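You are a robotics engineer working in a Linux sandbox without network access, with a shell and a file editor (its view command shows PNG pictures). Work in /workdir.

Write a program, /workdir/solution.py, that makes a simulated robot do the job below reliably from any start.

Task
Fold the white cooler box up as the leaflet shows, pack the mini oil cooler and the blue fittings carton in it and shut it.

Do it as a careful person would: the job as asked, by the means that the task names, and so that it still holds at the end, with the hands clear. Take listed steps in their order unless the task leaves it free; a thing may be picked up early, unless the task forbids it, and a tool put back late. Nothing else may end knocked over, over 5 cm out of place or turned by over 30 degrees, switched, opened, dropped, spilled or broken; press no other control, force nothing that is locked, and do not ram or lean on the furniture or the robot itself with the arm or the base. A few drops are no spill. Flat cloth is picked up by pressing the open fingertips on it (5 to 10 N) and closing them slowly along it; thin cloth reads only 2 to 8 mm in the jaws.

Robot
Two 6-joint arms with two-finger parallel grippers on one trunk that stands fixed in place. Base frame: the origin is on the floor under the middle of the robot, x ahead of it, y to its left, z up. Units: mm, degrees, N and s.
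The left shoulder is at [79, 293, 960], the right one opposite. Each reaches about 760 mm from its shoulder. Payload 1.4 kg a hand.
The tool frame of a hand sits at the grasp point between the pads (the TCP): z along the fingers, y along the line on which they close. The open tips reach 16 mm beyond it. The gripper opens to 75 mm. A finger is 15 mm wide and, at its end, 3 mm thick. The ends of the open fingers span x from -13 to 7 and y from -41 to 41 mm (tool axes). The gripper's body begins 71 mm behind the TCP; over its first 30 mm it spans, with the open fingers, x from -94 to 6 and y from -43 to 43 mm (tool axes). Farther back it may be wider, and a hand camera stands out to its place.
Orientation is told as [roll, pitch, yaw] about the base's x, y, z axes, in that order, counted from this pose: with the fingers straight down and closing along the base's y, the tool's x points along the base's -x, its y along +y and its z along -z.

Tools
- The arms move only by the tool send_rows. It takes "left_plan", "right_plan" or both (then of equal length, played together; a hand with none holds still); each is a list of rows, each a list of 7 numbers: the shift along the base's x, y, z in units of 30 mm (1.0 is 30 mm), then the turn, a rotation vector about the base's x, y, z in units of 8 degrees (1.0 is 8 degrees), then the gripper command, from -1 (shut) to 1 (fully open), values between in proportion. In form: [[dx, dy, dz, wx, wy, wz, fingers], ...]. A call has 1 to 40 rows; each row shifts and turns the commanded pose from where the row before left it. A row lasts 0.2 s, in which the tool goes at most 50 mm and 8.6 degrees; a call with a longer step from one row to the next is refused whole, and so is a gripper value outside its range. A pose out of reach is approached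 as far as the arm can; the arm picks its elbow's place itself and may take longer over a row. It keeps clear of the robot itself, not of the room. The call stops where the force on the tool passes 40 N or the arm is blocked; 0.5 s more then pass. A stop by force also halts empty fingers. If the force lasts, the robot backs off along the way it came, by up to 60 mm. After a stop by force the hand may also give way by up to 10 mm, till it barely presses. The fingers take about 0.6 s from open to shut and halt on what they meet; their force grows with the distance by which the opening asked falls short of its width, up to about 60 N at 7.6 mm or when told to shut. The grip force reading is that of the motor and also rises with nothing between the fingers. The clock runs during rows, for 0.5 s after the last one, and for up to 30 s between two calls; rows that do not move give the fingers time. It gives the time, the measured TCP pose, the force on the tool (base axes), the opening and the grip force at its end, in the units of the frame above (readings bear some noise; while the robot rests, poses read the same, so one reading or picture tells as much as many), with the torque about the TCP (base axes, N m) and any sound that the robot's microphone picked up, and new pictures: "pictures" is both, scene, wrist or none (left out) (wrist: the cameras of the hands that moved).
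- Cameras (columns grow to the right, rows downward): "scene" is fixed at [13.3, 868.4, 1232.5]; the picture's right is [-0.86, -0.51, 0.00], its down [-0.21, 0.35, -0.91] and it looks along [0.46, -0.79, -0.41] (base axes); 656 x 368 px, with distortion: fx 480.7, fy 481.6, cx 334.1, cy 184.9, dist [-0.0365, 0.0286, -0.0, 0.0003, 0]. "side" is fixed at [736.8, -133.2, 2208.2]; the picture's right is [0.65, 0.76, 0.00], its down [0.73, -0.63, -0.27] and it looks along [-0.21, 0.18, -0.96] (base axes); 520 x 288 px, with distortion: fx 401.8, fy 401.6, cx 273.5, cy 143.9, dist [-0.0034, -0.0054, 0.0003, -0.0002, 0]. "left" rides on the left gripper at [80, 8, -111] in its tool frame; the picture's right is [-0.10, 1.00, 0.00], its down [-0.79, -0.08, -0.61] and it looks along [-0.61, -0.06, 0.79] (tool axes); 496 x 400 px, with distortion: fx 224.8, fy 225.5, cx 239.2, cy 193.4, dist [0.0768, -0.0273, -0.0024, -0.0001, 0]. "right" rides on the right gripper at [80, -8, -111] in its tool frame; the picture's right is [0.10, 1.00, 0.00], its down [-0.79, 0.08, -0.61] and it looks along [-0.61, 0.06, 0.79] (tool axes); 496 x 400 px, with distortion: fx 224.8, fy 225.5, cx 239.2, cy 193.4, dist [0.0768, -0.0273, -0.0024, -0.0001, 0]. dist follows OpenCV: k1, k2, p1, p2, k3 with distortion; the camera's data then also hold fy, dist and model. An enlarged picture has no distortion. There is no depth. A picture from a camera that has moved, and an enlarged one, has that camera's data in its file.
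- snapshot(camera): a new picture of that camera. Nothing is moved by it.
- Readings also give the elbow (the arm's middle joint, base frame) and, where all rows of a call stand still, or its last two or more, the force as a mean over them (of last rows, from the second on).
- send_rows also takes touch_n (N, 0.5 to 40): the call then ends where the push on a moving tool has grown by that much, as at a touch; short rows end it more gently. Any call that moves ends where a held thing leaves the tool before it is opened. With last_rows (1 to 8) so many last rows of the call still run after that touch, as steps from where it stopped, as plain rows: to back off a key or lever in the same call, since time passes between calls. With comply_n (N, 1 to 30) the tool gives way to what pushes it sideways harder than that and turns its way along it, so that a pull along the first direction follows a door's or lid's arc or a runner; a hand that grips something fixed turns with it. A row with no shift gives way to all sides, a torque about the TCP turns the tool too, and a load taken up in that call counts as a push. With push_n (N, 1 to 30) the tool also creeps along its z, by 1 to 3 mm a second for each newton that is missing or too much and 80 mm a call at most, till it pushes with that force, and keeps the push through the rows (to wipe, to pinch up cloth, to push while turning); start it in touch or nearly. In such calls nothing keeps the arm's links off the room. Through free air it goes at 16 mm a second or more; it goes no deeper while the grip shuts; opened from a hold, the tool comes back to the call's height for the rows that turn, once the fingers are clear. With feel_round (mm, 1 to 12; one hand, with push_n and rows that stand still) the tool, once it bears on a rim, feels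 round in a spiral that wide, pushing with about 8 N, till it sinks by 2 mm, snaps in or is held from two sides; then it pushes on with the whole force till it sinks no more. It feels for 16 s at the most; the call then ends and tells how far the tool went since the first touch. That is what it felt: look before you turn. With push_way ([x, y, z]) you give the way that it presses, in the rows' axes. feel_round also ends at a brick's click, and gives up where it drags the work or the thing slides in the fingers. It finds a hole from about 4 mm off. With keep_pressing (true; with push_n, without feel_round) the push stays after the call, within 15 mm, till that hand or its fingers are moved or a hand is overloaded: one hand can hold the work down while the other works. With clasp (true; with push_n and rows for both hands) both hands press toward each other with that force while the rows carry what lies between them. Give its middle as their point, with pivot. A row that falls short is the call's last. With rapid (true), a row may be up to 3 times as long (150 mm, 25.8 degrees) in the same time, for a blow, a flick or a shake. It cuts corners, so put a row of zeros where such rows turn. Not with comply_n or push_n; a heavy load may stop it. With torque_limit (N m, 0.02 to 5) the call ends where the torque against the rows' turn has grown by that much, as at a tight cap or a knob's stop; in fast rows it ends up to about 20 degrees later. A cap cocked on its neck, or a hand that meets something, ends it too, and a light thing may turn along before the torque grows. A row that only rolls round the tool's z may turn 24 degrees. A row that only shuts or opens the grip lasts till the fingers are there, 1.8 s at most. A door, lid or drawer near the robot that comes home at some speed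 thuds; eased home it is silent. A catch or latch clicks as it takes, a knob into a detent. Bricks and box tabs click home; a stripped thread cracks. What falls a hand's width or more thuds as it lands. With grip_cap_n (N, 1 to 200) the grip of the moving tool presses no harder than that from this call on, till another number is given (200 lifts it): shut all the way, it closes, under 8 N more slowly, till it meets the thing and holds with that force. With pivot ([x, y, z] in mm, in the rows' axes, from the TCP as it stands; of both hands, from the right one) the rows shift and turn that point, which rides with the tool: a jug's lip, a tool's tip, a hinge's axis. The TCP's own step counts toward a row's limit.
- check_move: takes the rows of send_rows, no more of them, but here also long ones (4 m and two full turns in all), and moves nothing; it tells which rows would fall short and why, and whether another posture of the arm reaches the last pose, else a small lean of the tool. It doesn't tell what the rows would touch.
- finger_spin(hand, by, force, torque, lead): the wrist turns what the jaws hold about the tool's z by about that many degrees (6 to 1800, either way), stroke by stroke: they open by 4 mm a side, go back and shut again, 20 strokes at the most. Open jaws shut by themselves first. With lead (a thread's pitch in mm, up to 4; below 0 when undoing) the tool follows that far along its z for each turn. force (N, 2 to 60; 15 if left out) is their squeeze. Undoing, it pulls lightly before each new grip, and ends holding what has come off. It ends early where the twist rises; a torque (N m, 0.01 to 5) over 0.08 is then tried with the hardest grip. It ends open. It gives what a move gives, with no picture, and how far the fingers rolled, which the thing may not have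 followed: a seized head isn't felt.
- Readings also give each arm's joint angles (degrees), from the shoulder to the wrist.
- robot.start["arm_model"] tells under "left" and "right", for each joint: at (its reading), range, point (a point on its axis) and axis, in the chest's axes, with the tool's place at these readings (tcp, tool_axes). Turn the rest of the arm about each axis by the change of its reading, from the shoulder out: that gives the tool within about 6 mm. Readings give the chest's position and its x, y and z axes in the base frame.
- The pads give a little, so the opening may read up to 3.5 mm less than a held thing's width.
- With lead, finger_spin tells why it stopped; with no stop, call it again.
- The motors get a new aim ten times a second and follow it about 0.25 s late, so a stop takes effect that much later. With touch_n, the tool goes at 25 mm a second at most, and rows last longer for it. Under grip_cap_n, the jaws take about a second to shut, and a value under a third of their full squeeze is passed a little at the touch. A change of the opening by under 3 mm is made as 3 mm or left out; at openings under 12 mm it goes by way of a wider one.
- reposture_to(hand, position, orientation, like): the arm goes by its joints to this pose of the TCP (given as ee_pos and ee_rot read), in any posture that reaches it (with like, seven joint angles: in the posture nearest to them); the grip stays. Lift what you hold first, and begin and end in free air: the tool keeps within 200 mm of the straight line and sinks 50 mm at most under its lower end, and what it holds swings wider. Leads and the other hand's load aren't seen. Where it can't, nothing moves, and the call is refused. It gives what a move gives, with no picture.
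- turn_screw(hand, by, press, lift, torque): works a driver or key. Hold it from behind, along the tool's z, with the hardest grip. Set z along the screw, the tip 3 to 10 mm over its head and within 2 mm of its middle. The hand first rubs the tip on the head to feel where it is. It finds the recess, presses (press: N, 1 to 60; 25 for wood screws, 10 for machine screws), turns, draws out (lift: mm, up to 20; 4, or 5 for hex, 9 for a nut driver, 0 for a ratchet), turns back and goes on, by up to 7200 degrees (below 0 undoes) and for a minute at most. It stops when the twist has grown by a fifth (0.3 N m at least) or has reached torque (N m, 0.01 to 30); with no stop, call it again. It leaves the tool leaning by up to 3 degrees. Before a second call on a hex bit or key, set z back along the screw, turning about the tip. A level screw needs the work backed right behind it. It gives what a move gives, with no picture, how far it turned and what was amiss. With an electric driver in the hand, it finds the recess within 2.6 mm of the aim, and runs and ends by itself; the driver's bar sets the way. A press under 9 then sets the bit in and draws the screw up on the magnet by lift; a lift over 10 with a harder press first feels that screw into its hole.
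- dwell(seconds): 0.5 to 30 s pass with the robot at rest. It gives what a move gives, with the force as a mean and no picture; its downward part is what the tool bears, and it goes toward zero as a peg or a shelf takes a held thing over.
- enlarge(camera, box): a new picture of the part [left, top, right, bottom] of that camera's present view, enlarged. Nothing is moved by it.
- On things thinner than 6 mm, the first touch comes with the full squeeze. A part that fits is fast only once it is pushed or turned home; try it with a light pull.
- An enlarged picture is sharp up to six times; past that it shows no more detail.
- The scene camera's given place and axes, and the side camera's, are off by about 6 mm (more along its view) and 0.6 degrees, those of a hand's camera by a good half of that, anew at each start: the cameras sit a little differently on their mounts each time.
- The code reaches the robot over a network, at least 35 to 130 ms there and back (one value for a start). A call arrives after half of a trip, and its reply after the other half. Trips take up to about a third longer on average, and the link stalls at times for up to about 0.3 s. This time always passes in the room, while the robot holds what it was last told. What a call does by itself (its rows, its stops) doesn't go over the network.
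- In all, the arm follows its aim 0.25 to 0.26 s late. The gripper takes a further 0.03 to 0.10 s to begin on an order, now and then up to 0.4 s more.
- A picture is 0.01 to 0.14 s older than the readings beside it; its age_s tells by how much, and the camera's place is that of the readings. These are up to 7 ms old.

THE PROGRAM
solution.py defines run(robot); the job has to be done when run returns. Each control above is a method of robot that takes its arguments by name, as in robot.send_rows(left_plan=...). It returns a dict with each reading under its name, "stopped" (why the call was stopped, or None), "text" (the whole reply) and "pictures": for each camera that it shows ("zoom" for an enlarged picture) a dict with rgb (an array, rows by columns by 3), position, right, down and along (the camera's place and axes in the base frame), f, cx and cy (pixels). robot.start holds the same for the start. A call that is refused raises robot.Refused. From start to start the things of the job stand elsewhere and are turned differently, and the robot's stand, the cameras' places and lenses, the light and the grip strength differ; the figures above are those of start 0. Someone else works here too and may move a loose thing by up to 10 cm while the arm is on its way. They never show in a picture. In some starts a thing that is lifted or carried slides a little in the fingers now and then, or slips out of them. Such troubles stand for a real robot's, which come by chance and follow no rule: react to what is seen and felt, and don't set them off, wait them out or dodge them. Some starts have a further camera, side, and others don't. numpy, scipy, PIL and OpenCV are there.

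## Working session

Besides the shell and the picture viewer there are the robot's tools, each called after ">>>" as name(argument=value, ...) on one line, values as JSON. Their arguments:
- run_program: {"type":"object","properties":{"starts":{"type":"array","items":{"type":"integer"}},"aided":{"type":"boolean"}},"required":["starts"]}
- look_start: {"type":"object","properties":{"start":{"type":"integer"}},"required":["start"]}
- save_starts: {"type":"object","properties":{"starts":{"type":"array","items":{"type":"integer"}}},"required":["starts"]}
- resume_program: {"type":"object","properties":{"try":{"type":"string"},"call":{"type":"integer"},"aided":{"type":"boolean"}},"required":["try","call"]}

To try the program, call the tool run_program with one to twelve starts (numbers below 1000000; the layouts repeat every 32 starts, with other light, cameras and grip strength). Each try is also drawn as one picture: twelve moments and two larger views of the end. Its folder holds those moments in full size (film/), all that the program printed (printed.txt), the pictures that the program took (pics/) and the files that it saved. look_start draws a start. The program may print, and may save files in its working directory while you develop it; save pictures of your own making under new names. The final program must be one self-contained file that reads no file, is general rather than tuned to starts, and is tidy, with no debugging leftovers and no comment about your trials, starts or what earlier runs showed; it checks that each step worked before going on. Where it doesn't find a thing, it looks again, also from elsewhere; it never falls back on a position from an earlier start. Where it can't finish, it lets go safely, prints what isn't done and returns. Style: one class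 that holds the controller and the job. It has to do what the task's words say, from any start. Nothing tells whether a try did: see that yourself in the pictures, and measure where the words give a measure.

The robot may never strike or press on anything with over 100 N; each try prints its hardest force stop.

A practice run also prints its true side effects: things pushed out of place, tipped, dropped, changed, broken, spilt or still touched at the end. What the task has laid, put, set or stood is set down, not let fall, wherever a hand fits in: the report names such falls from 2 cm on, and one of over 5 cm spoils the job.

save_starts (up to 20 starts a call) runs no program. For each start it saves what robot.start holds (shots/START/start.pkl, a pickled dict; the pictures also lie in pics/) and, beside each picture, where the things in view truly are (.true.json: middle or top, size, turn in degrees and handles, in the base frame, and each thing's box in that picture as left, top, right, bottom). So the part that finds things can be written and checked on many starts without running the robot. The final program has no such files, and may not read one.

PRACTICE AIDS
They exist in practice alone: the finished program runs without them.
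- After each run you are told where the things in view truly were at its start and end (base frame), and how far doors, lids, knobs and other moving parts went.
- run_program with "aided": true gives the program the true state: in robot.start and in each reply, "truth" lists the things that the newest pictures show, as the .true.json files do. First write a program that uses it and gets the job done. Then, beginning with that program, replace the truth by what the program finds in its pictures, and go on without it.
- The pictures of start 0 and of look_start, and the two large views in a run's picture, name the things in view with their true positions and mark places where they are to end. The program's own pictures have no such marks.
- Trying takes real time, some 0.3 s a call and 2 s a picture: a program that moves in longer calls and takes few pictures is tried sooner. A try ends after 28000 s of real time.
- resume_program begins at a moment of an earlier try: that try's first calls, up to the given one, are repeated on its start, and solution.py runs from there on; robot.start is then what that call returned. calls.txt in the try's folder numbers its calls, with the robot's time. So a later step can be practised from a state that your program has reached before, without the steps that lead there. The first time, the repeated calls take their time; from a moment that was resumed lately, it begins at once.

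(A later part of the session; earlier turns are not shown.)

```bash
cd /workdir; cat src/d_see.py src/e_move.py
```

```text
    # ---- Seeing: one Kalman filter holds the arms' and cameras' errors, the box's pose and its folds

    def believe(s,state):
        box=lying(*state[BOX]); s.goods.update({name:box@inv(s.box)@T for name,T in s.goods.items() if s.packed(name)})
        s.state=state; s.box=box; s.folds=dict(zip(HINGE,state[FOLDS]))
    def doubt(s,entries,amount):
        entries=np.arange(len(DOUBT))[entries]; s.covariance[entries,entries]+=np.square(amount)
    def expect(s,box=None,spread=35,**folds):
        """Notes what a step should have done to the box, leaving the pictures to tell."""
        state=s.state.copy(); s.doubt(BOX,(3,3,1.5)); s.doubt(FOLDS,2.*(state[FOLDS]>5)*(np.diag(s.covariance)[FOLDS]<4**2))
        if box is not None: state[BOX]=planar(box); s.doubt(BOX,(25,25,8))
        for name,angle in folds.items():
            i=FOLD[name]; state[i]=angle; s.covariance[i]=s.covariance[:,i]=0; s.doubt(i,spread)
        s.believe(state)
    def unsure(s): return [n for n in HINGE if s.covariance[FOLD[n],FOLD[n]]>15**2]
    def true_pose(s,hand): return reckon(hand,s.joints(hand),s.state[CAMERA[hand]])
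    def joints(s,hand): return ik(hand,tool_pose(s.last,hand))
    def joints_for(s,hand,T):
        """What the joints have to read for the tool to truly be at T."""
        error=s.state[CAMERA[hand]]; q=ik(hand,inv(shoulder_tilt(hand,error))@T)
        return None if q is None else q-error[:6]-error[6:12]*weight_torques(hand,q-error[:6])
    def mount(s,hand,state): return s.mounts[hand]@twist(state[CAMERA[hand]][18:])
    def eye(s,view,state):
        error=state[CAMERA[view.name]]
        fixed=reckon(view.name,view.q,error)@s.mount(view.name,state) if view.name in HANDS else camera_pose(view.camera)@twist(error)
        return fixed@twist(state[SHAKE])
    def picture(s,name):
        camera=s.call('snapshot',camera=name)['pictures'][name]; view=SimpleNamespace(name=name,camera=camera); hidden=np.zeros(camera['rgb'].shape[:2],'u1')
        if name in HANDS:
            view.q=ik(name,camera_pose(camera)@inv(s.mounts[name])); hidden=hand_mask(camera,inv(s.mount(name,s.state)),s.width(name))
        view.eye=s.eye(view,s.state)
        for hand in set(HANDS)-{name}:
            arm=spheres(hand,s.joints(hand),s.width(hand))
            for centre,radius in zip(at(inv(view.eye),arm[:,:3]),arm[:,3]):
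                if centre[2]>radius: fill(hidden,project(camera,centre+radius*BALL))
        view.seen=~grown(hidden,5); view.seen[[0,-1]]=view.seen[:,[0,-1]]=False; pale=camera['rgb'].min(2)*view.seen
        layers=colours(camera['rgb'],s.card.get(name,camera['rgb'][pale>=np.percentile(pale,97)].mean(0)))
        view.white=layers.pop('white'); view.votes={n:(layer-.5)*view.seen for n,layer in layers.items()}
        return view
    def frames(s,view,state):
        """The panels' poses in a camera's frame."""
        base=inv(s.eye(view,state))@lying(*state[BOX]); folds=dict(zip(HINGE,state[FOLDS]))
        return np.array([base@panel(n,folds) for n in PANELS])
    def features(s,view,state,panels):
        """The points of cut edges that should show white card on one side only, with normals away from it."""
        frames=s.frames(view,state); own=frames[EDGE_PANEL]; points=on_links(own,EDGE); pixels=project(view.camera,points)
        index=np.flatnonzero(panels[EDGE_PANEL]&(points[:,2]>40)&(sample(view.seen.astype('f4'),pixels)>.9))
        points,pixels=points[index],pixels[index]; slopes=gradient(view.camera,points)
        along=np.einsum('nab,nbc,nc->na',slopes,own[index,:3,:3],np.cross(UP,EDGE_OUT[index])); normals=along[:,::-1]*(1,-1)/(norm(along)[:,None]+1e-9)
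        pixel=np.einsum('nab,nb->na',np.linalg.pinv(slopes),normals)
        depth,white=(a.reshape(4,-1) for a in cast(frames,ZERO,np.vstack([points+pixel*n for n in(-2,-.4,.4,2)])))
        way=((np.array([1,1,-1,-1])@white)/2).astype(int)
        keep=(way!=0)&(depth[1:3].min(0)>1-5/norm(points))&(norm(along)*points[:,2]>.3*view.camera['f']); normals=normals*way[:,None]
        return index[keep],points[keep],pixels[keep],normals[keep]
    def sensitivity(s,view,state,panels,points,normals):
        """How far the pixels of points on these panels move along their normals with each entry of the state."""
        slopes=np.einsum('na,nab->nb',normals,gradient(view.camera,points)); J=np.zeros((len(points),len(DOUBT))); eye=s.eye(view,state); frames=s.frames(view,state)
        turning=lambda pivot,axis:np.radians(np.cross(points-pivot,slopes)@axis)
        J[:,SHAKE]=-np.c_[slopes,turning(ZERO,np.eye(3))]
        if not hasattr(view,'coupling'): view.coupling=np.array([untwist(inv(eye)@s.eye(view,state+step))*100 for step in np.eye(len(DOUBT))[CAMERA[view.name]]/100]).T
        J[:,CAMERA[view.name]]=J[:,SHAKE]@view.coupling
        J[:,BOX]=np.c_[slopes@eye[:2,:3].T,turning(frames[0,:3,3],eye[2,:3])]
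        for i,name in enumerate(HINGE):
            point,_,axis=crease(name); J[:,FOLD[name]]=turning(at(frames[i+1],point),frames[i+1,:3,:3]@axis)*MOVES[panels,i]
        return J
    def solve(s,state,J,offsets,scale):
        """The state and covariance that best explain measured offsets, with little heed to stray ones."""
        new=state
        for _ in range(4):
            weighted=J.T/(1+((offsets-J@(new-state))/scale)**2); covariance=np.linalg.solve(np.eye(len(DOUBT))+s.covariance@weighted@J,s.covariance)
            new=s.state+covariance@weighted@(offsets+J@(state-s.state))
        return new,(covariance+covariance.T)/2
    def accept(s,state,covariance):
        state[SHAKE]=covariance[SHAKE]=covariance[:,SHAKE]=0; s.covariance=covariance; s.doubt(SHAKE,DOUBT[SHAKE]); s.believe(state)
    def align(s,view,state,hidden,reaches):
        """Draws the model's edges onto the picture's; gives the result and the share of edges that were met."""
        panels=np.array([not set(chain(n))&set(hidden) for n in PANELS])
        for reach in reaches:
            index,points,pixels,normals=s.features(view,state,panels)
            if len(index)<20: return state,None,0
            offsets,contrast=find_edges(view.white,pixels,normals,reach); J=s.sensitivity(view,state,EDGE_PANEL[index],points,normals); found=contrast>.3
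            state,covariance=s.solve(state,J[found],offsets[found],max(.7,reach/4))
        return state,covariance,np.mean(found&(abs(offsets)<1.5))
    def place_roughly(s,view,radius,turn):
        """A state in which the box lies where its outline best fits the picture."""
        frames=np.array([panel(n,s.folds) for n in PANELS]); inside,outside=(on_links(frames[EDGE_PANEL],EDGE+EDGE_OUT*d) for d in(-8,8))
        eye=at(inv(s.box),view.eye[:3,3]); pairs=np.flatnonzero(np.isinf(cast(frames,eye,outside-eye)[0])); pairs=pairs[::len(pairs)//45+1]
        rate=lambda view,pixels:vote(view,'card',pixels)@np.repeat([1,-1],len(pairs))
        _,box=hunt(view,np.vstack([inside[pairs],outside[pairs]])-MIDDLE[:3,3],rate,around(s.box@MIDDLE,radius,14),s.box,turn,14)
        corners=np.repeat(rim(rectangle(200,200),999),2,0); wanted=project(view.camera,at(inv(view.eye)@box@inv(MIDDLE),corners)); normals=np.tile(np.eye(2),(4,1))
        state=s.state.copy(); state[BOX]=planar(box@inv(MIDDLE)); state[BOX][2]-=360*round((state[BOX][2]-s.state[BOX][2])/360)
        for _ in range(2):
            points=at(s.frames(view,state)[0],corners); offsets=((wanted-project(view.camera,points))*normals).sum(1)
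            state,_=s.solve(state,s.sensitivity(view,state,np.zeros(8,int),points,normals)/4,offsets/4,99)
        return state
    def scan(s,view,state,names):
        """A state with the angles of these folds at which their flaps' edges clearly fit the picture best, if there is one."""
        panels=np.array([bool(set(chain(n))&set(names)) for n in PANELS]); step,reach=(2,2) if len(names)==1 else(5,4)
        angles=np.array(list(itertools.product(np.arange(-2,116.,step),repeat=len(names)))); states=np.tile(state,(len(angles),1)); states[:,[FOLD[n] for n in names]]=angles; ratings=[]
        for state in states:
            _,_,pixels,normals=s.features(view,state,panels); offsets,contrast=find_edges(view.white,pixels,normals,reach) if len(pixels) else(0,0)
            ratings.append(np.sum(ramp(contrast,.15,.45)*ramp(np.abs(offsets),reach+.5,reach/2)-.5))
        ratings=np.array(ratings); best=ratings.argmax()
        return states[best] if ratings[best]>max(1,ratings[norm(angles-angles[best])>6.5*step].max())+2 else None
    def fit(s,view,radius=0,turn=0):
        """Updates the estimate from a picture if the box is found in it, searching so far round if need be."""
        hidden=s.unsure(); state,covariance,met=s.align(view,s.state,hidden,(12,7,4,2.5))
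        if radius and met<.75:
            searched=s.align(view,s.place_roughly(view,radius,turn),hidden,(12,7,4,2.5,2.5))
            if searched[2]>met: state,covariance,met=searched
        if met<.55: return False
        for root in{chain(name)[0] for name in hidden}:
            names=[name for name in hidden if chain(name)[0]==root][:2]; scanned=s.scan(view,state,names)
            if scanned is not None:
                hidden=[name for name in hidden if name not in names]; state,covariance,_=s.align(view,scanned,hidden,(2+len(names)**2,3,2.5))
        if covariance is None: return False
        view.eye=s.eye(view,state); s.accept(state,covariance)
        if view.name not in s.card:
            _,_,pixels,normals=s.features(view,state,np.ones(len(PANELS),bool)); s.card[view.name]=np.array([np.percentile(sample(c,pixels-4*normals),75) for c in cv2.split(view.camera['rgb'])])
        return True
    def fit_fingers(s,hand):
        """Finds out from the open fingertips' outlines how the hand's camera sits."""
        outline=np.array([(6.5,6.3,-6),(6.5,3,16),(6.5,0,16),(-5,0,16),(-20,0,.5)]); shifts=np.array(list(itertools.product(range(-70,71,2),repeat=2)))
        ends=[(a+(b-a)*t,b-a) for a,b,count in zip(outline,outline[1:],(12,4,8,8)) for t in np.linspace(.15,.85,count)]; J=[]; offsets=[]
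        for side in(1,-1):
            tool=inv(s.mount(hand,s.state)); points,along=np.swapaxes(ends,0,1); points=at(tool,(points+(0,s.width(hand)/2,0))*(1,side,1))
            x,y=project(s.robot.start['pictures'][hand],points[13]); camera=s.call('enlarge',camera=hand,box=[x-50,y-28,x+50,y+52])['pictures']['zoom']
            image=cv2.GaussianBlur(camera['rgb'][...,0].astype('f4'),(0,0),1.2); image/=np.percentile(image,80); pixels=project(camera,points); slopes=gradient(camera,points)
            along=np.einsum('nab,nb->na',slopes,along*(1,side,1)@tool[:3,:3].T); normals=side*along[:,::-1]*(1,-1)/norm(along)[:,None]
            outer,inner=(sample(image,pixels-normals*d+shifts[:,None]) for d in(4,-4)); best=shifts[np.clip((outer-inner)/(outer+.1),-.3,.3).sum(1).argmax()]
            found,contrast=find_edges(image,pixels+best,normals,5); clear=contrast>.2
            if clear.mean()<.7 or clear[12:16].sum()<2: return False
            slopes=np.einsum('na,nab->nb',normals,slopes); rows=np.zeros((len(points),len(DOUBT))); rows[:,CAMERA[hand]][:,18:]=-np.c_[slopes,np.radians(np.cross(points,slopes))]
            J.append(rows[clear]); offsets.append((found+normals@best)[clear])
        J,offsets=np.vstack(J)/3,np.concatenate(offsets)/3; state,_=s.solve(s.state,J,offsets,99); offsets-=J@(state-s.state)
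        if np.median(abs(offsets))>1: return False
        s.accept(*s.solve(state,J,offsets,1)); return True
    def spot(s,name,views,radius):
        """Finds one of the goods within a radius of where it was; says whether it did."""
        colour,rate,probes=LOOKS[name]; was=s.goods.get(name,lying(480,0,0,TABLE)); best=(.5,None)
        for view in views:
            places=around(was,radius,4); tops=project(view.camera,at(inv(view.eye),places+UP*26)); places=places[sample(grown(view.votes[colour]>0,3).astype('f4'),tops)>0]
            if len(places):
                _,guess=hunt(view,probes,rate,places,was,90 if radius>30 else 20,4); best=max(best,hunt(view,probes,rate,around(guess,5,1),guess,5,1),key=lambda found:found[0])
        if best[1] is not None: s.goods[name]=best[1]
        return best[1] is not None
    def chart(s,views):
        """Maps the table's near and right edges and whatever else stands on it."""
        seen=lambda colour:np.array([vote(view,colour,project(view.camera,at(inv(view.eye),CHART))) for view in views])
        free=(seen('wood').max(0)>0)|grown(box_footprint(s.box,s.folds)|footprint(*(outline_of(*thing) for thing in s.goods.items())),3)
        free=grown(~grown(~grown(free,1),4),3); free=~grown(~grown(free,4),4); labels=cv2.connectedComponents(free.astype('u1'))[1]; free=labels==np.bincount(labels[free]).argmax()
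        s.edges=np.array([CHART[(free.sum(1)>25).argmax(),0,0],CHART[0,(free.sum(0)>25).argmax(),1]])
        s.blocked=~free&(CHART[...,:2]>s.edges+15).all(2); s.blocked=grown(~grown(~s.blocked,3),3); low=CHART[s.blocked&grown(free,2)][::3]
        leaflet=grown(~grown(~(s.blocked&(seen('card').max(0)>0)),3),3); foot=[CHART[column.argmax(),j] for j,column in enumerate(leaflet.T) if column.any() and j%3==0]
        s.furniture=np.vstack([low+UP*15,low+UP*42,*(np.reshape(foot,(-1,3))+(.45*z,0,z) for z in range(60,200,25))])

    # ---- Moving the soft arms

    def anchor(s,*hands):
        """Takes the hands' commands up from where they are."""
        for hand in hands:
            s.commanded[hand]=tool_pose(s.last,hand); s.key[hand]=Key(s.true_pose(hand),width=s.width(hand))
    def command(s,hand,key):
        """The pose to command for the arm to come to rest at a key and exert its force."""
        q,before=s.joints_for(hand,key.T),s.joints_for(hand,s.key[hand].T)
        if q is None: raise Trouble('a pose is out of reach')
        if before is not None: s.lag[hand]=np.clip(s.lag[hand]+(q-before)/.15,-1,1)
        s.key[hand]=key; give=strain(hand,q,key.contact,key.force,key.moment); give*=min(1,108/(apart(fk(hand,q+give),fk(hand,q))[0]+1))
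        friction=s.trail[hand]*s.lag[hand]*ramp(norm(key.force),14,0)
        return fk(hand,np.clip(q+give+friction,JOINT_LOW+.4,JOINT_HIGH-.4))
    def play(s,plans,**options):
        """Takes each hand through its keys, one to a row where the rows' limits allow."""
        if any(s.joints_for(hand,key.T) is None for hand,keys in plans.items() for key in keys): raise Trouble('a pose is out of reach')
        rows={hand:[] for hand in plans}; total=0
        for i in range(max(map(len,plans.values()))):
            steps={}
            for hand,keys in plans.items():
                was,T=s.commanded[hand],s.command(hand,keys[min(i,len(keys)-1)]); s.commanded[hand]=T
                steps[hand]=np.r_[(T[:3,3]-was[:3,3])/30,rotvec(T[:3,:3]@was[:3,:3].T)/8]
            count=1+int(max(max(norm(step[:3])/1.64,norm(step[3:])/1.06) for step in steps.values())); total+=count
            for hand,step in steps.items():
                fingers=-1 if s.key[hand].shut else np.clip(s.key[hand].width/37.5-1,-1,1); rows[hand]+=[np.r_[step/count,fingers].tolist()]*count
        for i in range(0,total,40):
            reply=s.call('send_rows',**{hand+'_plan':rows[hand][i:i+40] for hand in plans},**options)
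            why=reply['stopped'] or next((name for name in reply if 'out of reach' in name),None)
            if why: s.anchor(*plans); raise(Slipped if 'held thing' in why else Trouble)(why)
    def rows(s,hand,keys,step=30):
        start,found=s.key[hand],[]
        for key in keys:
            distance,angle=apart(start.T,key.T); count=max(key.rows,int(np.ceil(max(distance/step,angle/7))))
            found+=[start.towards(key,(i+1)/count) for i in range(count)]; start=key
        return found
    def move(s,hand,*keys,**options):
        """Moves one hand. The other, if it pins the box down, bears part of the sideways load."""
        rows=s.rows(hand,keys); pin=s.pins.get(OTHER[hand]); plans={hand:rows}
        if pin: plans[OTHER[hand]]=[pin.but(force=pin.force-.45*row.force*(1,1,0)) for row in rows]
        s.play(plans,**options)
    def miss(s,hand):
        key=s.key[hand]; return at(key.T,key.contact)-at(s.true_pose(hand),key.contact)
    def trim(s,hand):
        """Has the commands make up for half of what the joints fall short, and gives the other half."""
        half=(s.joints_for(hand,s.key[hand].T)-s.joints(hand))/2; s.commanded[hand]=fk(hand,ik(hand,s.commanded[hand])-half)
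        return half
    def settle(s,hand,tolerance=1.5,tries=2):
        """Brings a hand to its key; what it misses is put down in equal parts to the joints' offsets and to their friction."""
        for _ in range(tries):
            if norm(s.miss(hand))<tolerance: return
            half,lag=s.trim(hand),s.lag[hand]; s.trail[hand]=np.clip(s.trail[hand]+half*lag,.3*FRICTION,1.8*FRICTION); s.lag[hand]=np.clip(lag+half/.05,-1,1)
            s.play({hand:[s.key[hand]]})
    def hover(s,hand,key):
        """A key above this one, clear of the box."""
        height=max(70,cloud(s.folds)[:,2].max()+27)+TABLE-at(key.T,TIP)[2]
        return key.slack(T=raised(hand,key.T,max(height,0)))
    def rise(s):
        plans={}; s.pins={}
        for hand,key in s.key.items():
            above=s.hover(hand,key)
            if apart(above.T,key.T)[0]>3: plans[hand]=s.rows(hand,[key.slack(rows=2)]*bool(key.force.any())+[above])
        if plans: s.play(plans)
    def let_go(s):
        """Sets down what a hand carries, opens it, draws the fingers back along themselves and lifts both hands."""
        for hand,key in s.key.items():
            if hand==s.load and s.width(hand)>15:
                with suppress(Trouble): s.move(hand,key.slack(T=shift(UP*(TABLE+6-at(key.T,TIP)[2]))@key.T,shut=True),touch_n=6)
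            if at(s.key[hand].T,TIP)[2]<TABLE+cloud(s.folds)[:,2].max()+25:
                key=s.key[hand].slack(shut=False,width=0 if hand in s.pins else min(75,s.width(hand)+12),rows=3)
                with suppress(Trouble): s.play({hand:s.rows(hand,[key,key.but(T=shift(UP*8)@key.T@shift((0,0,-25)),rows=3)])},grip_cap_n=200)
        s.load=None
        with suppress(Trouble): s.rise()
    def sweep(s,start,goal):
        """The rows that take the joints straight from keys to others, and how much room the arms have on the way."""
        ends={h:[s.joints_for(h,keys.get(h,start[h]).T) for keys in(start,goal)] for h in HANDS}; count=1
        if any(q is None for pair in ends.values() for q in pair): raise Trouble('a pose is out of reach')
        while True:
            joints={h:np.linspace(*ends[h],count+1) for h in HANDS}; poses={h:[reckon(h,q,s.state[CAMERA[h]]) for q in joints[h]] for h in goal}
            if all(np.less(apart(*pair),(46,8)).all() for path in poses.values() for pair in zip(path,path[1:])): break
            count+=1+count//8
        plans={}
        for hand,path in poses.items():
            heights=np.array([at(T,TIP)[2] for T in path]); lifts=np.maximum(0,np.linspace(heights[0],heights[-1],count+1)-heights)
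            plans[hand]=[goal[hand].but(T=shift(UP*lift)@T) for T,lift in zip(path[1:-1],lifts[1:])]+[goal[hand]]
        arms=[[spheres(h,joints[h][i+1],max(start[h].width,goal.get(h,start[h]).width)) for h in HANDS] for i in range(count)]
        return plans,min(min(gap(*pair),off_platform(np.vstack(pair))+10) for pair in arms)
    def goto(s,goal):
        """Goes through free air, by way of the parking places if the arms would meet."""
        park={h:goal[h].but(T=PARK[h]) for h in goal}; best=(-np.inf,)
        for route in[[goal],*([{h:park[h]},{OTHER[h]:goal[OTHER[h]]},{h:goal[h]}] for h in goal if len(goal)>1),[park,goal]]:
            legs=[s.sweep({**s.key,**ChainMap(*route[:i][::-1])},leg) for i,leg in enumerate(route)]; room=min(room for _,room in legs)
            if room>best[0]+3: best=(room,legs)
            if room>6: break
        for plans,_ in best[1]: s.play(plans)
        for hand in goal: s.trail[hand]=(s.trail[hand]+FRICTION)/2; s.trim(hand)
```

```bash
cd /workdir; cat src/f_plan.py src/g_steps.py
```

```text
    # ---- Choosing postures

    def obstacles(s,ignore=(),*swept):
        """Points on whatever stands up from the table, and on what a step will sweep, in the base frame."""
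        box=np.vstack([cloud(s.folds,[n for n in PANELS if n not in ignore or n is None]),*swept])
        return np.vstack([at(s.box,box[box[:,2]>8]),s.furniture,*(outline_of(n,T) for n,T in s.goods.items() if n not in ignore)])
    def room(s,hand,keys,obstacles,margin=4):
        """For each key the spheres that the arm takes up, and what the posture costs; None if there is no room for it."""
        joints,taken=[],[]
        for key in keys:
            q=s.joints_for(hand,key.T)
            if q is None or slack(q)<4 or q[2]<30: return None
            joints.append(q)
        for key,q in zip(keys,joints):
            outline=skin(round(key.width)); loaded=q+strain(hand,q,key.contact,key.force)
            if slack(loaded)<1.5 or(at(key.T,outline)[:,2]+.12*(outline[:,2]-16)).min()<TABLE-3.5: return None
            if key.force[2]<-8 and(at(key.T,key.contact)[:2]<s.edges+12).any(): return None
            taken.append(np.vstack([spheres(hand,q,key.width),spheres(hand,loaded,key.width)]))
            if off_platform(taken[-1])<3 or len(obstacles) and clearance(key.T,key.width,obstacles)<margin: return None
        return np.array(taken),max(0,20-min(map(slack,joints)))*.5
    def postures(s,options,ignore=(),hands=HANDS):
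        """The options that have room, from the cheapest on: (least cost from here on, cost, hand, maker of the keys, spheres)."""
        obstacles=s.obstacles(ignore); rated=[(cost+8*s.tried[label(hand,make)],hand,make) for cost,make in options for hand in hands]
        for cost,hand,make in sorted(rated,key=itemgetter(0)):
            found=s.room(hand,make(),obstacles)
            if found: yield cost,cost+found[1],hand,make,found[0]
    def choose(s,options,ignore=(),pins=None,hands=HANDS):
        """The best posture, as (hand, maker of its keys, key with which the other hand pins the box or None)."""
        best=(np.inf,); pins=pins and lru_cache(pins)
        for least,cost,hand,make,taken in s.postures(options,ignore,hands):
            for more,pin,beside in pins(OTHER[hand]) if pins else[(0,None,None)]:
                if cost+more>=best[0]: break
                distance=gap(np.vstack(taken),beside[0]) if pin else 50; crossed=SIDE[hand]*(beside[0,0,1]-taken[0,0,1]) if pin else 0
                total=cost+more+max(0,50-distance)*.5+max(0,crossed)*.1
                if distance>0 and total<best[0]: best=(total,hand,make,pin)
            if least>best[0]-2: break
        if len(best)==1: raise NoRoom
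        return best[1:]
    def pins_on(s,spots,press,swept,hand):
        """The ways for a hand to press on one of these spots of the box, from the best on: (cost, key, spheres)."""
        obstacles=s.obstacles(SIZE,*swept); found=[]
        for(i,spot),lean,swing,roll in itertools.product(enumerate(spots),(8,20,32,44,54),(0,-30,30,-60,60),(0,-45,45,-90,90)):
            point=s.on_box(*np.r_[spot,1.5][:3]); key=pressing(point,leaning(hand,point,lean,roll,swing)); force=bearable(hand,key,press); key.force=-force*UP
            room=force and s.room(hand,[key],obstacles,10)
            if room: found.append((i*1.5+lean*.1+abs(swing)*.05+abs(roll)*.02+(press-force)*1.2,key,room[0]))
        return sorted(found,key=itemgetter(0))
    def begin(s,options,ignore=(),pins=None,goods=()):
        """Chooses a posture, pins the box if need be and brings the hand to its first key. Gives the hand and its keys."""
        hand,make,pin=s.choose(options,ignore,pins); other=OTHER[hand]; s.tried[label(hand,make)]+=1; was,first=s.box,make()[0]
        s.rise(); s.goto({hand:s.hover(hand,first),other:s.hover(other,pin or Key(PARK[other],width=s.key[other].width))})
        s.check(*[other]*bool(pin),hand,goods=goods)
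        if np.greater(apart(make()[0].T,first.T),(14,7)).any(): raise Trouble('things have moved')
        if pin:
            pin=pin.but(T=s.box@inv(was)@pin.T); keys=touch_down(pin)
            s.move(other,keys[0]); s.settle(other); s.move(other,*keys[1:]); s.pins[other]=pin
        s.move(hand,make()[0]); s.settle(hand); s.look(hand,search=(0,0)); keys=make(); s.move(hand,keys[0]); s.settle(hand)
        return hand,keys

    # ---- The steps. Each has a maker of keys, whose arguments span the postures to choose from: the place along
    # a crease, the fingers' tilt along it, and which way round the hand is (spin).

    def crease_line(s,name,along=0):
        point,out,axis=crease(name); return at(s.box,point+axis*along),s.box_way(*out),s.box_way(*axis)
    def nip_keys(s,name,along,tilt,spin,top):
        """One fingertip presses beside a crease, the other's pad takes the lying flap by its edge and swings it up."""
        point,out,axis=s.crease_line(name,along*spin); inset,press=6,22; wide=flap_length(name)+inset+7
        def key(angle,width,press=0,side=0,outer=0,up=0,**more):
            cos,sin=cos_sin(angle); R=axes(out*sin-UP*cos+axis*tan(tilt),spin*axis)
            contact=np.array([corner(R,-UP)[0],-np.sign(R[:,1]@out)*(width/2+1.5+np.clip(angle/5,-1.5,1.5)),16])
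            return Key(pose(point-out*inset+UP*(up+1.5),R,contact),-press*UP-side*out,width,contact,moment=-axis*outer*width/1000,**more)
        grip=partial(key,width=wide-9,press=press,side=press*.22,shut=True)
        return [key(-3,wide,up=12),key(-3,wide,1.5,rows=4),key(-3,wide,press,outer=6,rows=3),grip(-3,outer=4,rows=6),grip(top/2,outer=-4),grip(top,outer=-4),
                key(top,wide+5,press,rows=2),key(top-15,wide+8,rows=2),key(0,wide+8,up=35)]
    def nips(s,name):
        along={26:0} if name=='WT' else spread(.05,SPAN[name]); options=variants(s.nip_keys,name,along=along,tilt=spread(.4,7),spin=EITHER,top={50:0,42:3,34:6})
        return options,[n for n in HINGE if name in chain(n) or name=='WT' and n in('RF','LF')]
    def nip(s,name):
        hand,keys=s.begin(*s.nips(name)); s.expect(**{name:20})
        s.move(hand,*keys[1:3]); s.move(hand,*keys[3:6],grip_cap_n=11.5 if name=='WT' else 13); s.call('dwell',seconds=3); s.move(hand,*keys[6:],grip_cap_n=200)
    def pinch_keys(s,name,along,tilt,spin,skew):
        """The keys that take a flap by its faces, and a maker of further ones that hold it at an angle to the table."""
        point,out,axis=crease(name); point=point+axis*along; out,axis=s.box_way(*out),s.box_way(*axis); length=flap_length(name)
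        hinge=lambda front:at(s.box@panel(name,{**s.folds,'FW':front}),point); start=sum(s.folds[n] for n in chain('IW' if name=='WT' else name)); first=max(start+skew*(start<50),40)
        headroom=hinge(s.folds['FW'])[2]+length*cos_sin(start)[1]-TABLE-6; depth=min(length*.75-13.7,headroom/cos_sin(first)[1]); cos,sin=cos_sin(first-start)
        def key(angle,width=3,force=ZERO,back=0,off=0,lag=0,front=s.folds['FW'],**more):
            c,n=cos_sin(angle); flap=out*c+UP*n; fingers=-rot(-axis*lag)@flap; R=axes(fingers+axis*tan(tilt),spin*axis); contact=corner(R,fingers)*(1,0,1)
            return Key(pose(hinge(front)+flap*(length*cos-depth+back)+(UP*c-out*n)*off,R,contact),force,width,contact,shut=width==3,**more)
        return [key(first,22,back=depth+6,off=6.5-length*sin),key(first,22,off=6.5-length*sin,rows=4),key(first,rows=5)],first,key
    def turn_keys(s,name,**posture):
        """A flap is bent beyond the angle that it is to keep."""
        entry,first,key=s.pinch_keys(name,**posture); over=OVERBEND[name]; rest=.64*over-5; far=min(over,142); last=min(over,154); press=-3*UP
        return [*entry,*(key(angle,force=press) for angle in np.linspace(first,far-4,3)[1:]),key(last,force=-26*UP if over>140 else press,lag=last-far,rows=5),
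                key(far-8,force=press,rows=3),key(rest,force=press),key(rest,20,rows=2),key(rest,20,back=30)]
    def pinches(s,make,name,**more):
        options=variants(make,name,along=spread(.05,SPAN[name]),tilt=spread(.2,12,22,30,37),spin=EITHER,skew={15:0,28:2.6},**more)
        return options,[n for n in HINGE if name in chain(n) or n in chain(name)]
    def turns(s,name): return s.pinches(s.turn_keys,name)
    def turn(s,name):
        hand,keys=s.begin(*s.turns(name)); over=OVERBEND[name]; s.expect(**{name:.64*over-7}); s.move(hand,keys[1]); s.move(hand,*keys[2:5],grip_cap_n=50)
        if s.width(hand)<1: raise Trouble('the flap is not in the fingers')
        s.move(hand,keys[5],grip_cap_n=50 if over<150 else 14); s.call('dwell',seconds=1 if name=='TK' else 6); s.move(hand,*keys[6:],grip_cap_n=40)
    def hoist_keys(s,name,top,**posture):
        """The front wall is drawn up by the inner wall."""
        entry,first,key=s.pinch_keys(name,**posture); start,ahead=s.folds['FW'],s.folds['WT']+s.folds['IW']; rest=.62*top-7
        def up(front):
            cos,sin=cos_sin(front); return key(max(first,front+ahead+3),force=s.box_way(0,sin,cos)*3.5,front=front,rows=3)
        return [*entry,*map(up,np.linspace(start,top,4)[1:]),key(rest+ahead,front=rest,rows=3),key(rest+ahead,20,front=rest,rows=2),key(rest+ahead,20,back=32,front=rest)]
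    def base_pins(s,swept): return partial(s.pins_on,[(0,30),(40,30),(-40,30),(0,10)],22,swept)
    def hoists(s): return *s.pinches(s.hoist_keys,'WT',top={88:0,75:4}),s.base_pins([cloud({'FW':88,'WT':25},['IW'])])
    def hoist(s):
        hand,keys=s.begin(*s.hoists()); s.expect(FW=45); s.move(hand,keys[1]); s.move(hand,*keys[2:6],grip_cap_n=50)
        if s.width(hand)<1: raise Trouble('the flap is not in the fingers')
        s.call('dwell',seconds=3); s.move(hand,*keys[6:],grip_cap_n=40)
    def ear_keys(s,name,tilt,spin,gain,over):
        """An ear is gripped from above and turned in."""
        side,(x,y),(_,out)=HINGE[name]; way=np.sign(x); start,stands=s.folds[name],s.folds[side]
        def key(angle,width,place=None,upright=90,depth=15,**more):
            frame=lambda angle:s.box@panel(name,{side:upright,name:angle}); R=frame(angle)[:3,:3]@axes((-way,tan(tilt)*out,0),(0,spin*out,0))
            return Key(pose(at(frame(angle if place is None else place),(way*(134.4-depth),y+out*(31+4*(spin>0)),0)),R),width=width,**more)
        first=start+gain; rest=.57*over-2; back=max(rest,first); grip=partial(key,width=3,shut=True)
        return [key(first,30,start,stands,-14),key(first,30,start,stands,rows=3),grip(first,rows=5),*map(grip,np.linspace(first,over,6)[1:]),
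                grip((over+back)/2),grip(back,force=-2.5*UP,rows=5),key(back,20,rest,rows=2),key(back,20,rest,depth=-16)]
    def ears(s,name):
        overs={152:0,**{over:40-over*.1 for over in(120,95,70) if over>s.folds[name]*1.75+40}}
        spots=[(0,0),(50,0),(-50,0),(0,185),(0,-94),(50,185),(-50,185),(0,94),(0,265)]; swept=[cloud({**s.folds,name:angle},[name]) for angle in(45,90,150)]
        return variants(s.ear_keys,name,tilt=spread(.2,12,24),spin=EITHER,gain={0:0,28:4},over=overs),HINGE,partial(s.pins_on,spots,12,swept)
    def ear(s,name):
        hand,keys=s.begin(*s.ears(name)); s.expect(**{name:85})
        s.move(hand,keys[1]); s.move(hand,*keys[2:8],grip_cap_n=30); s.call('dwell',seconds=4); s.move(hand,*keys[8:],grip_cap_n=200)
    def roll_keys(s,along,tilt,spin):
        """One fingertip pushes the inner wall up, over and down, with the other behind the front wall; then they grip the double wall and rock."""
        _,out,axis=s.crease_line('FW'); front,inner=s.folds['FW'],s.folds['WT']+s.folds['IW']
        def key(point,lean,width,force,rows):
            R=s.slant(lean,tilt,spin); contact=(corner(R,-UP)[0],-np.sign(R[:,1]@out)*(width/2+1.5),16)
            return Key(pose(point,R,contact),force,width,contact,rows)
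        def push(wall,flap,force,lean=38,width=37,back=0,rows=3):
            bend=s.folds['IW']+1.5*force; T=s.box@panel('IW',{'FW':max(wall,front),'WT':max(flap,inner)-bend,'IW':bend})
            return key(at(T,(along,-145,-1.5-back)),lean,width,T[:3,2]*force,rows)
        def astride(y,z,lean,press,inward): return key(s.on_box(along,y,z),lean,(y+77)/cos_sin(lean)[0],-press*UP-inward*out,4)
        def rock(angle,z,up): return shut.but(T=about(s.on_box(along,-73,z),-axis*angle)@shut.T,force=up*UP-3*out,rows=3)
        shut=astride(-61,22,0,4,2).but(shut=True,rows=6); loose=rock(-4,30,-3); free=loose.slack(shut=False,width=32,rows=4)
        return [push(0,0,0,back=16),push(front+6,inner+2,.6),push(89,inner+12,2.3),push(89,58,6,34),astride(-49,54,24,6.5,-.5),astride(-48,45,15,8,-1.5),
                astride(-48,36,10,10,-1.5),astride(-47,24,4,11,0),shut,rock(7,19,2),rock(0,19,-2),rock(-6,30,-8),rock(-12,30,-8),rock(-18,30,-8),loose,free,free.but(T=shift(UP*55)@free.T,rows=4)]
    def rolls(s):
        swept=[cloud({**s.folds,'FW':90,'WT':0,'IW':angle},['FW','IW']) for angle in(60,90)]
        return variants(s.roll_keys,along=spread(.05,20),tilt=spread(.15,12,25),spin=EITHER),HINGE,s.base_pins(swept)
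    def roll(s):
        hand,keys=s.begin(*s.rolls()); s.clicks=0; s.expect(spread=7,FW=50,WT=42); s.expect(IW=20)
        for key in keys[1:8]:
            with suppress(Slipped): s.move(hand,key)
        s.move(hand,keys[8],grip_cap_n=40)
        if not 6<s.width(hand)<30: raise Trouble('the wall is not in the fingers')
        for _ in range(3):
            if s.width(hand)>12: s.move(hand,*keys[9:11],grip_cap_n=50)
        for key in keys[11:14]:
            if s.clicks<2: s.move(hand,key,grip_cap_n=40)
        s.move(hand,keys[14]); s.move(hand,*keys[15:],grip_cap_n=200)
        if s.clicks: s.expect(spread=3,FW=90,WT=80,IW=100,RS=90,LS=90,RF=90,LF=90)
    def carry_keys(s,goal,side,along,tilt,spin):
        """The box is dragged by one of its standing sides."""
        way=HINGE[side][2][0]; T=panel(side,s.folds); R=T[:3,:3]@axes((-way,tan(tilt),0),(0,spin,0))
        def key(t,width,depth=18,**more): return Key(between(s.box,goal,t)@pose(at(T,(way*(136.5-depth),along,0)),R),width=width,**more)
        return [key(0,26,-14),key(0,26,rows=3),key(0,3,rows=5,shut=True),*(key(t,3,force=-1.5*UP,shut=True,rows=2) for t in(.25,.5,.75,1)),key(1,22,rows=2),key(1,22,-14)]
    def carries(s,goal):
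        return variants(s.carry_keys,goal,side={'RS':0,'LS':0},along={20:0,0:1,-25:2},tilt=spread(.1,15,30),spin=EITHER),HINGE
    def carry(s,goal):
        hand,keys=s.begin(*s.carries(goal)); s.move(hand,keys[1]); s.expect(goal)
        s.move(hand,*keys[2:7],grip_cap_n=30); s.settle(hand,3,1); s.move(hand,*keys[7:],grip_cap_n=200)
    def slides(s,hand,goal,press=12.5):
        """For each spot of the flat blank by which a hand can slide it to a goal: (cost, spot, keys, spheres)."""
        obstacles=s.obstacles()
        for spot in whole([(115,0),(115,-95),(115,92),(105,195),(50,-145),(45,267),(55,94)]):
            if abs(spot[0])>110 and s.folds['RS' if spot[0]>0 else 'LS']>5: continue
            points=np.array([at(between(s.box,goal,t),(*spot,1.5)) for t in np.linspace(0,1,5)])
            for lean in(12,24,36,48):
                keys=[pressing(point,leaning(hand,point,lean,-45*SIDE[hand]),press*(.56*way/(norm(way)+.7)-UP),rows=3) for point,way in zip(points,np.gradient(points,axis=0))]
                room=s.room(hand,keys,obstacles)
                if room: yield lean+8*s.tried[hand,spot],spot,keys,room[0]; break
    def slide_plan(s,goal):
        best=(np.inf,)
        for pair in itertools.product(*(s.slides(hand,goal) for hand in HANDS)):
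            costs,spots,keys,taken=zip(*pair); span=norm(np.subtract(*spots)); distance=min(map(gap,*taken)); cost=sum(costs)-min(span,300)*.3+max(0,30-distance)
            if span>180 and distance>0 and cost<best[0]: best=(cost,spots,dict(zip(HANDS,keys)))
        if len(best)==1: raise NoRoom
        return best[1:]
    def slide(s,goal):
        """Both hands press on the flat blank and slide it."""
        def both(keys,step=30): s.play({hand:s.rows(hand,keys(hand),step) for hand in HANDS})
        spots,keys=s.slide_plan(goal); s.tried.update(zip(HANDS,spots)); was=s.box; s.rise(); s.goto({h:s.hover(h,keys[h][0]) for h in HANDS}); s.check(*HANDS)
        if apart(s.box,was)[0]>14: raise Trouble('the blank has moved')
        down=keys['left'][0].force[2]*UP; count=1+int(max(apart(path[0].T,path[-1].T)[0] for path in keys.values())/35); s.expect(goal)
        both(lambda h:touch_down(keys[h][0].but(force=down))); both(lambda h:[keys[h][0].but(rows=2)]+[key.but(rows=count) for key in keys[h][1:]],99)
        both(lambda h:[s.key[h].but(T=s.true_pose(h),force=down,rows=2)],99)
    def shift_keys(s,name,goal,tilt,spin,end,play):
        """One of the goods is taken by its long sides and set down at a goal, either way round."""
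        start,width=s.goods[name],SIZE[name][1]; goal=goal@TF(rot(UP*end),ZERO); grasp=pose(UP*9,axes((tan(tilt),0,-1),(spin,0,0)))
        def key(T,z,width,**more): return Key(shift(UP*z)@T@grasp,width=width,**more)
        hold=partial(key,width=width,shut=True)
        return [key(start,36,width+play),key(start,0,width+play,rows=4),hold(start,0,rows=5),hold(start,70,rows=3),hold(goal,70),hold(goal,54),
                hold(goal,4,rows=5),hold(goal,0,force=-2*UP,rows=3),key(goal,0,width+6,rows=2),key(goal,50,width+6,rows=4)]
    def shifts(s,name,goal):
        return variants(s.shift_keys,name,goal,tilt=spread(.2,12,24,36),spin=EITHER,end={0:0,180:0},play={24:0,10:15}),[name,*filter(s.packed,SIZE)]
    def shift(s,name,goal):
        hand,keys=s.begin(*s.shifts(name,goal),goods=[name]); s.missing.add(name); s.move(hand,keys[1]); s.move(hand,keys[2],grip_cap_n=25)
        if not 20<s.width(hand)<SIZE[name][1]+5: raise Trouble('the %s is not in the fingers'%name)
        s.load=hand; s.move(hand,keys[3]); s.goto({hand:keys[4]}); s.goods[name]=goal; s.move(hand,keys[5]); s.settle(hand)
        s.move(hand,*keys[6:8]); s.load=None; s.move(hand,*keys[8:],grip_cap_n=200)
    def drag_keys(s,name,way,along,lean,roll):
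        """A fingertip presses on one of the goods and draws it along the table."""
        start=at(s.goods[name],(along*SIZE[name][0],0,26)); R=leaning('right',start,lean,roll); down=pressing(start,R,-12*UP); pull=down.force+7*unit(way)
        return [*touch_down(down),down.but(force=pull,rows=2),pressing(start+way,R,pull,rows=10),pressing(start+way,R,down.force,rows=3)]
    def drag(s,name,way):
        options=variants(s.drag_keys,name,way,along=spread(12,.3),lean={15:0,28:1,40:3,50:6},roll=spread(.02,45,90))
        hand,keys=s.begin(options,[name],goods=[name]); s.missing.add(name); s.move(hand,*keys[1:]); s.goods[name]=shift(way)@s.goods[name]
        s.move(hand,keys[-1].but(T=s.true_pose(hand),rows=2))
    def lift_keys(s,name,along,tilt,spin,share):
        """The lid is raised by one of its standing flaps; the hand turns by a share of the lid's angle."""
        point,out,axis=crease(name); start,top=s.folds['BW'],68; frame=lambda angle:s.box@panel(name,{**s.folds,'BW':angle}); R=frame(start)[:3,:3]@axes(-out+axis*tan(tilt),spin*axis)
        def key(angle,width,depth=16,pull=0,**more):
            cos,sin=cos_sin(angle)
            return Key(pose(at(frame(angle),point+out*(36.5-depth)+axis*along),rot(s.box_way(share*(angle-start),0,0))@R),s.box_way(0,-sin,cos)*pull,width,**more)
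        grip=partial(key,width=3,shut=True); rest=.6*top-8
        return [key(start,26,-14),key(start,26,rows=3),grip(start,rows=5),*(grip(angle,pull=2,rows=2) for angle in np.linspace(start,top,5)[1:]),
                grip(rest,rows=3),key(rest,22,rows=2),key(rest,22,-14)]
    def lifts(s):
        options=variants(s.lift_keys,'TK',along=spread(.05,35),tilt=spread(.15,15,30),spin=EITHER,share={.72:0})
        for name,way in(('RW',1),('LW',-1)): options+=variants(s.lift_keys,name,along={0:0},tilt={0:0,-15*way:1.5},spin=EITHER,share={.15:.7,.4:2})
        spots=[at(inv(s.box)@s.goods[name],(x*SIZE[name][0],0,26)) for x in(0,.25,-.25) for name in SIZE]
        return options,HINGE,partial(s.pins_on,spots,16,[cloud({**s.folds,'BW':70},['LID','TK','RW','LW'])])
    def lift(s):
        hand,keys=s.begin(*s.lifts()); s.expect(BW=26); s.move(hand,keys[1]); s.move(hand,*keys[2:7],grip_cap_n=20); s.call('dwell',seconds=3); s.move(hand,*keys[7:],grip_cap_n=200)
    def slant(s,lean,tilt,spin):
        """Tool axes that close across the box, with the fingers leaning towards its back."""
        cos,sin=cos_sin(lean); return axes(s.box_way(tan(tilt),sin,-cos),s.box_way(spin,0,0))
    def wall_pins(s,hand):
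        """The ways for a hand to press on the front wall, from the best on."""
        def make(along,tilt,lean,spin): return [pressing(s.on_box(along,-68.5,47),s.slant(lean,tilt,spin),s.box_way(0,4,-15))]
        options=variants(make,along=spread(.1,25),tilt=spread(.15,15,28),lean={40:0,30:3},spin=EITHER)
        return [(cost,make()[0],taken) for cost,_,_,make,taken in s.postures(options,HINGE,[hand])]
    def push_keys(s,along,tilt,spin,lean):
        """The shut fingers go under the lid's end and push it up and over."""
        start=s.folds['BW']+s.folds['LID']; cos,sin=cos_sin(lean); R=axes(s.box_way(tan(tilt),-sin,-cos),s.box_way(0,1,0))@rot(UP*spin)
        def key(angle,force,back=0,up=0,rows=2):
            wall=min(90,angle-s.folds['LID']*ramp(angle,150,start)); T=s.box@panel('LID',{'BW':wall,'LID':angle-wall})
            if angle<90-lean:
                way=s.box_way(0,-cos,sin); contact=leading(R,way,25)-25*UP; point=at(T,(along,250,0)); force=s.box_way(0,-force,0)/cos_sin(angle)[1]
            else:
                way=T[:3,2]; contact=corner(R,way); point=at(T,(along,np.interp(angle,(70,105),(226,200)),-1.5)); force=way*force
            return Key(pose(point-way*back+UP*up,R,contact),force,0,contact,rows)
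        return [key(start,0,45,24),key(start,0,10,rows=3),*(key(angle,1.6 if angle<95 else 2.5) for angle in np.linspace(start+4,150,8))]
    def pushes(s):
        return variants(s.push_keys,along=spread(.1,30),tilt=spread(.15,15,30),spin={90:0,-90:0,180:0},lean={32:0,40:2.4}),HINGE,s.wall_pins
    def tuck_keys(s,along,tilt,spin):
        """One fingertip bends the tuck flap and draws it down behind the front wall; the other keeps the lid down and presses it home."""
        rest,radius=s.folds['TK'],24
        def span(outer,inner,force,on_lid=False,**more):
            _,y,z=(inner-outer)@s.box[:3,:3]; width=np.hypot(y,z)-1.5; R=s.slant(np.degrees(np.arctan2(z,y)),tilt,spin); side=np.sign(R[:,1]@(inner-outer))
            contact=np.array([corner(R,-UP)[0],side*(width/2+1.5 if on_lid else -width/2),16])
            return Key(pose(inner if on_lid else outer,R,contact),force,width,contact,**more)
        def bend(angle,flap,play=None,up=0,**more):
            wall=90 if play is None else 87; folds={'BW':wall,'LID':angle-wall,'TK':flap}; T=s.box@panel('TK',folds); cos,sin=cos_sin(flap)
            normal=120*ramp(flap,rest,98)/radius; force=T[:3,2]*normal+T[:3,1]*(230-normal*(radius+133*cos))/133/sin; outer=at(T,(along,249.7+radius,-1.5))+UP*up
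            return span(outer,outer+s.box_way(0,46,36) if play is None else at(s.box@panel('LID',folds),(along,206,-1.5-play)),force*(up==0),**more)
        def home(angle,y,z,press,up=0,**more):
            return span(s.on_box(along,y,z+up),at(s.box@panel('LID',{'BW':89,'LID':angle-89}),(along,206,-1.5))+UP*up,-press*UP,True,**more)
        return [bend(150,rest,up=25),bend(150,rest,up=8),bend(152,rest+8,rows=4),bend(153,80,8,rows=6),bend(154,93,4,rows=3),bend(157,104,2,rows=3),bend(163,107,1,rows=3),
                bend(170,103,0,rows=4),home(173,-67,56,3,rows=4),home(180.5,-72,54,5,rows=4),home(180.5,-72,54,11,rows=3),home(180.5,-72,54,0,45,rows=8)]
    def tucks(s): return variants(s.tuck_keys,along=spread(.1,20),tilt=spread(.15,12,24),spin=EITHER),[*HINGE,*SIZE]
    def stop_keys(s,along,tilt,spin):
        """The shut fingers stand on the table behind the back wall."""
        def key(y,z,press=0,rows=1): return pressing(s.on_box(along,y,z),s.slant(-32,tilt,spin),-press*UP,rows=rows)
        return [key(92,120),key(92,80),key(88,5,rows=2),key(75,3,rows=3),key(75,-1.5,2,2),key(75,-1.5,16,3)]
    def stops(s): return variants(s.stop_keys,along=spread(.1,20),tilt=spread(.15,15,28),spin=EITHER),[*HINGE,*SIZE]
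    def shut(s):
        """One hand pushes the lid over, hands it on to the other and then backs the box while that one tucks it in."""
        pusher,keys=s.begin(*s.pushes()); tucker=OTHER[pusher]; s.move(pusher,*keys[1:]); s.expect(spread=5,BW=90,LID=60)
        tuck,stop=s.choose(*s.tucks(),hands=[tucker])[1],s.choose(*s.stops(),hands=[pusher])[1]; pin=s.pins.pop(tucker).slack(rows=2)
        s.move(tucker,pin,pin.but(T=pin.T@shift((0,0,-75)),rows=3),tuck()[0]); s.check(tucker)
        if s.folds['LID']<45: raise Trouble('the lid did not come over')
        s.move(tucker,tuck()[1]); s.settle(tucker); s.move(tucker,tuck()[2]); behind=stop()
        s.move(pusher,keys[-1].slack(T=shift(UP*25)@keys[-1].T,rows=4),*behind[:3]); s.settle(pusher); s.move(pusher,*behind[3:])
        keys=tuck(); s.move(tucker,keys[3]); s.expect(spread=6,BW=86,LID=67,TK=76); was=s.box; s.look(tucker,search=(0,0)); keys=[key.but(T=s.box@inv(was)@key.T,rows=key.rows) for key in keys]
        for key in keys[4:7]: s.move(tucker,key); s.settle(tucker,1.5,3)
        s.move(tucker,*keys[7:9]); s.move(pusher,behind[4].slack(rows=2),*behind[2::-1]); s.goto({pusher:Key(PARK[pusher])})
        s.move(tucker,*keys[9:11]); s.call('dwell',seconds=8); s.move(tucker,keys[11]); s.expect(spread=4,BW=88,LID=93,TK=86)
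```

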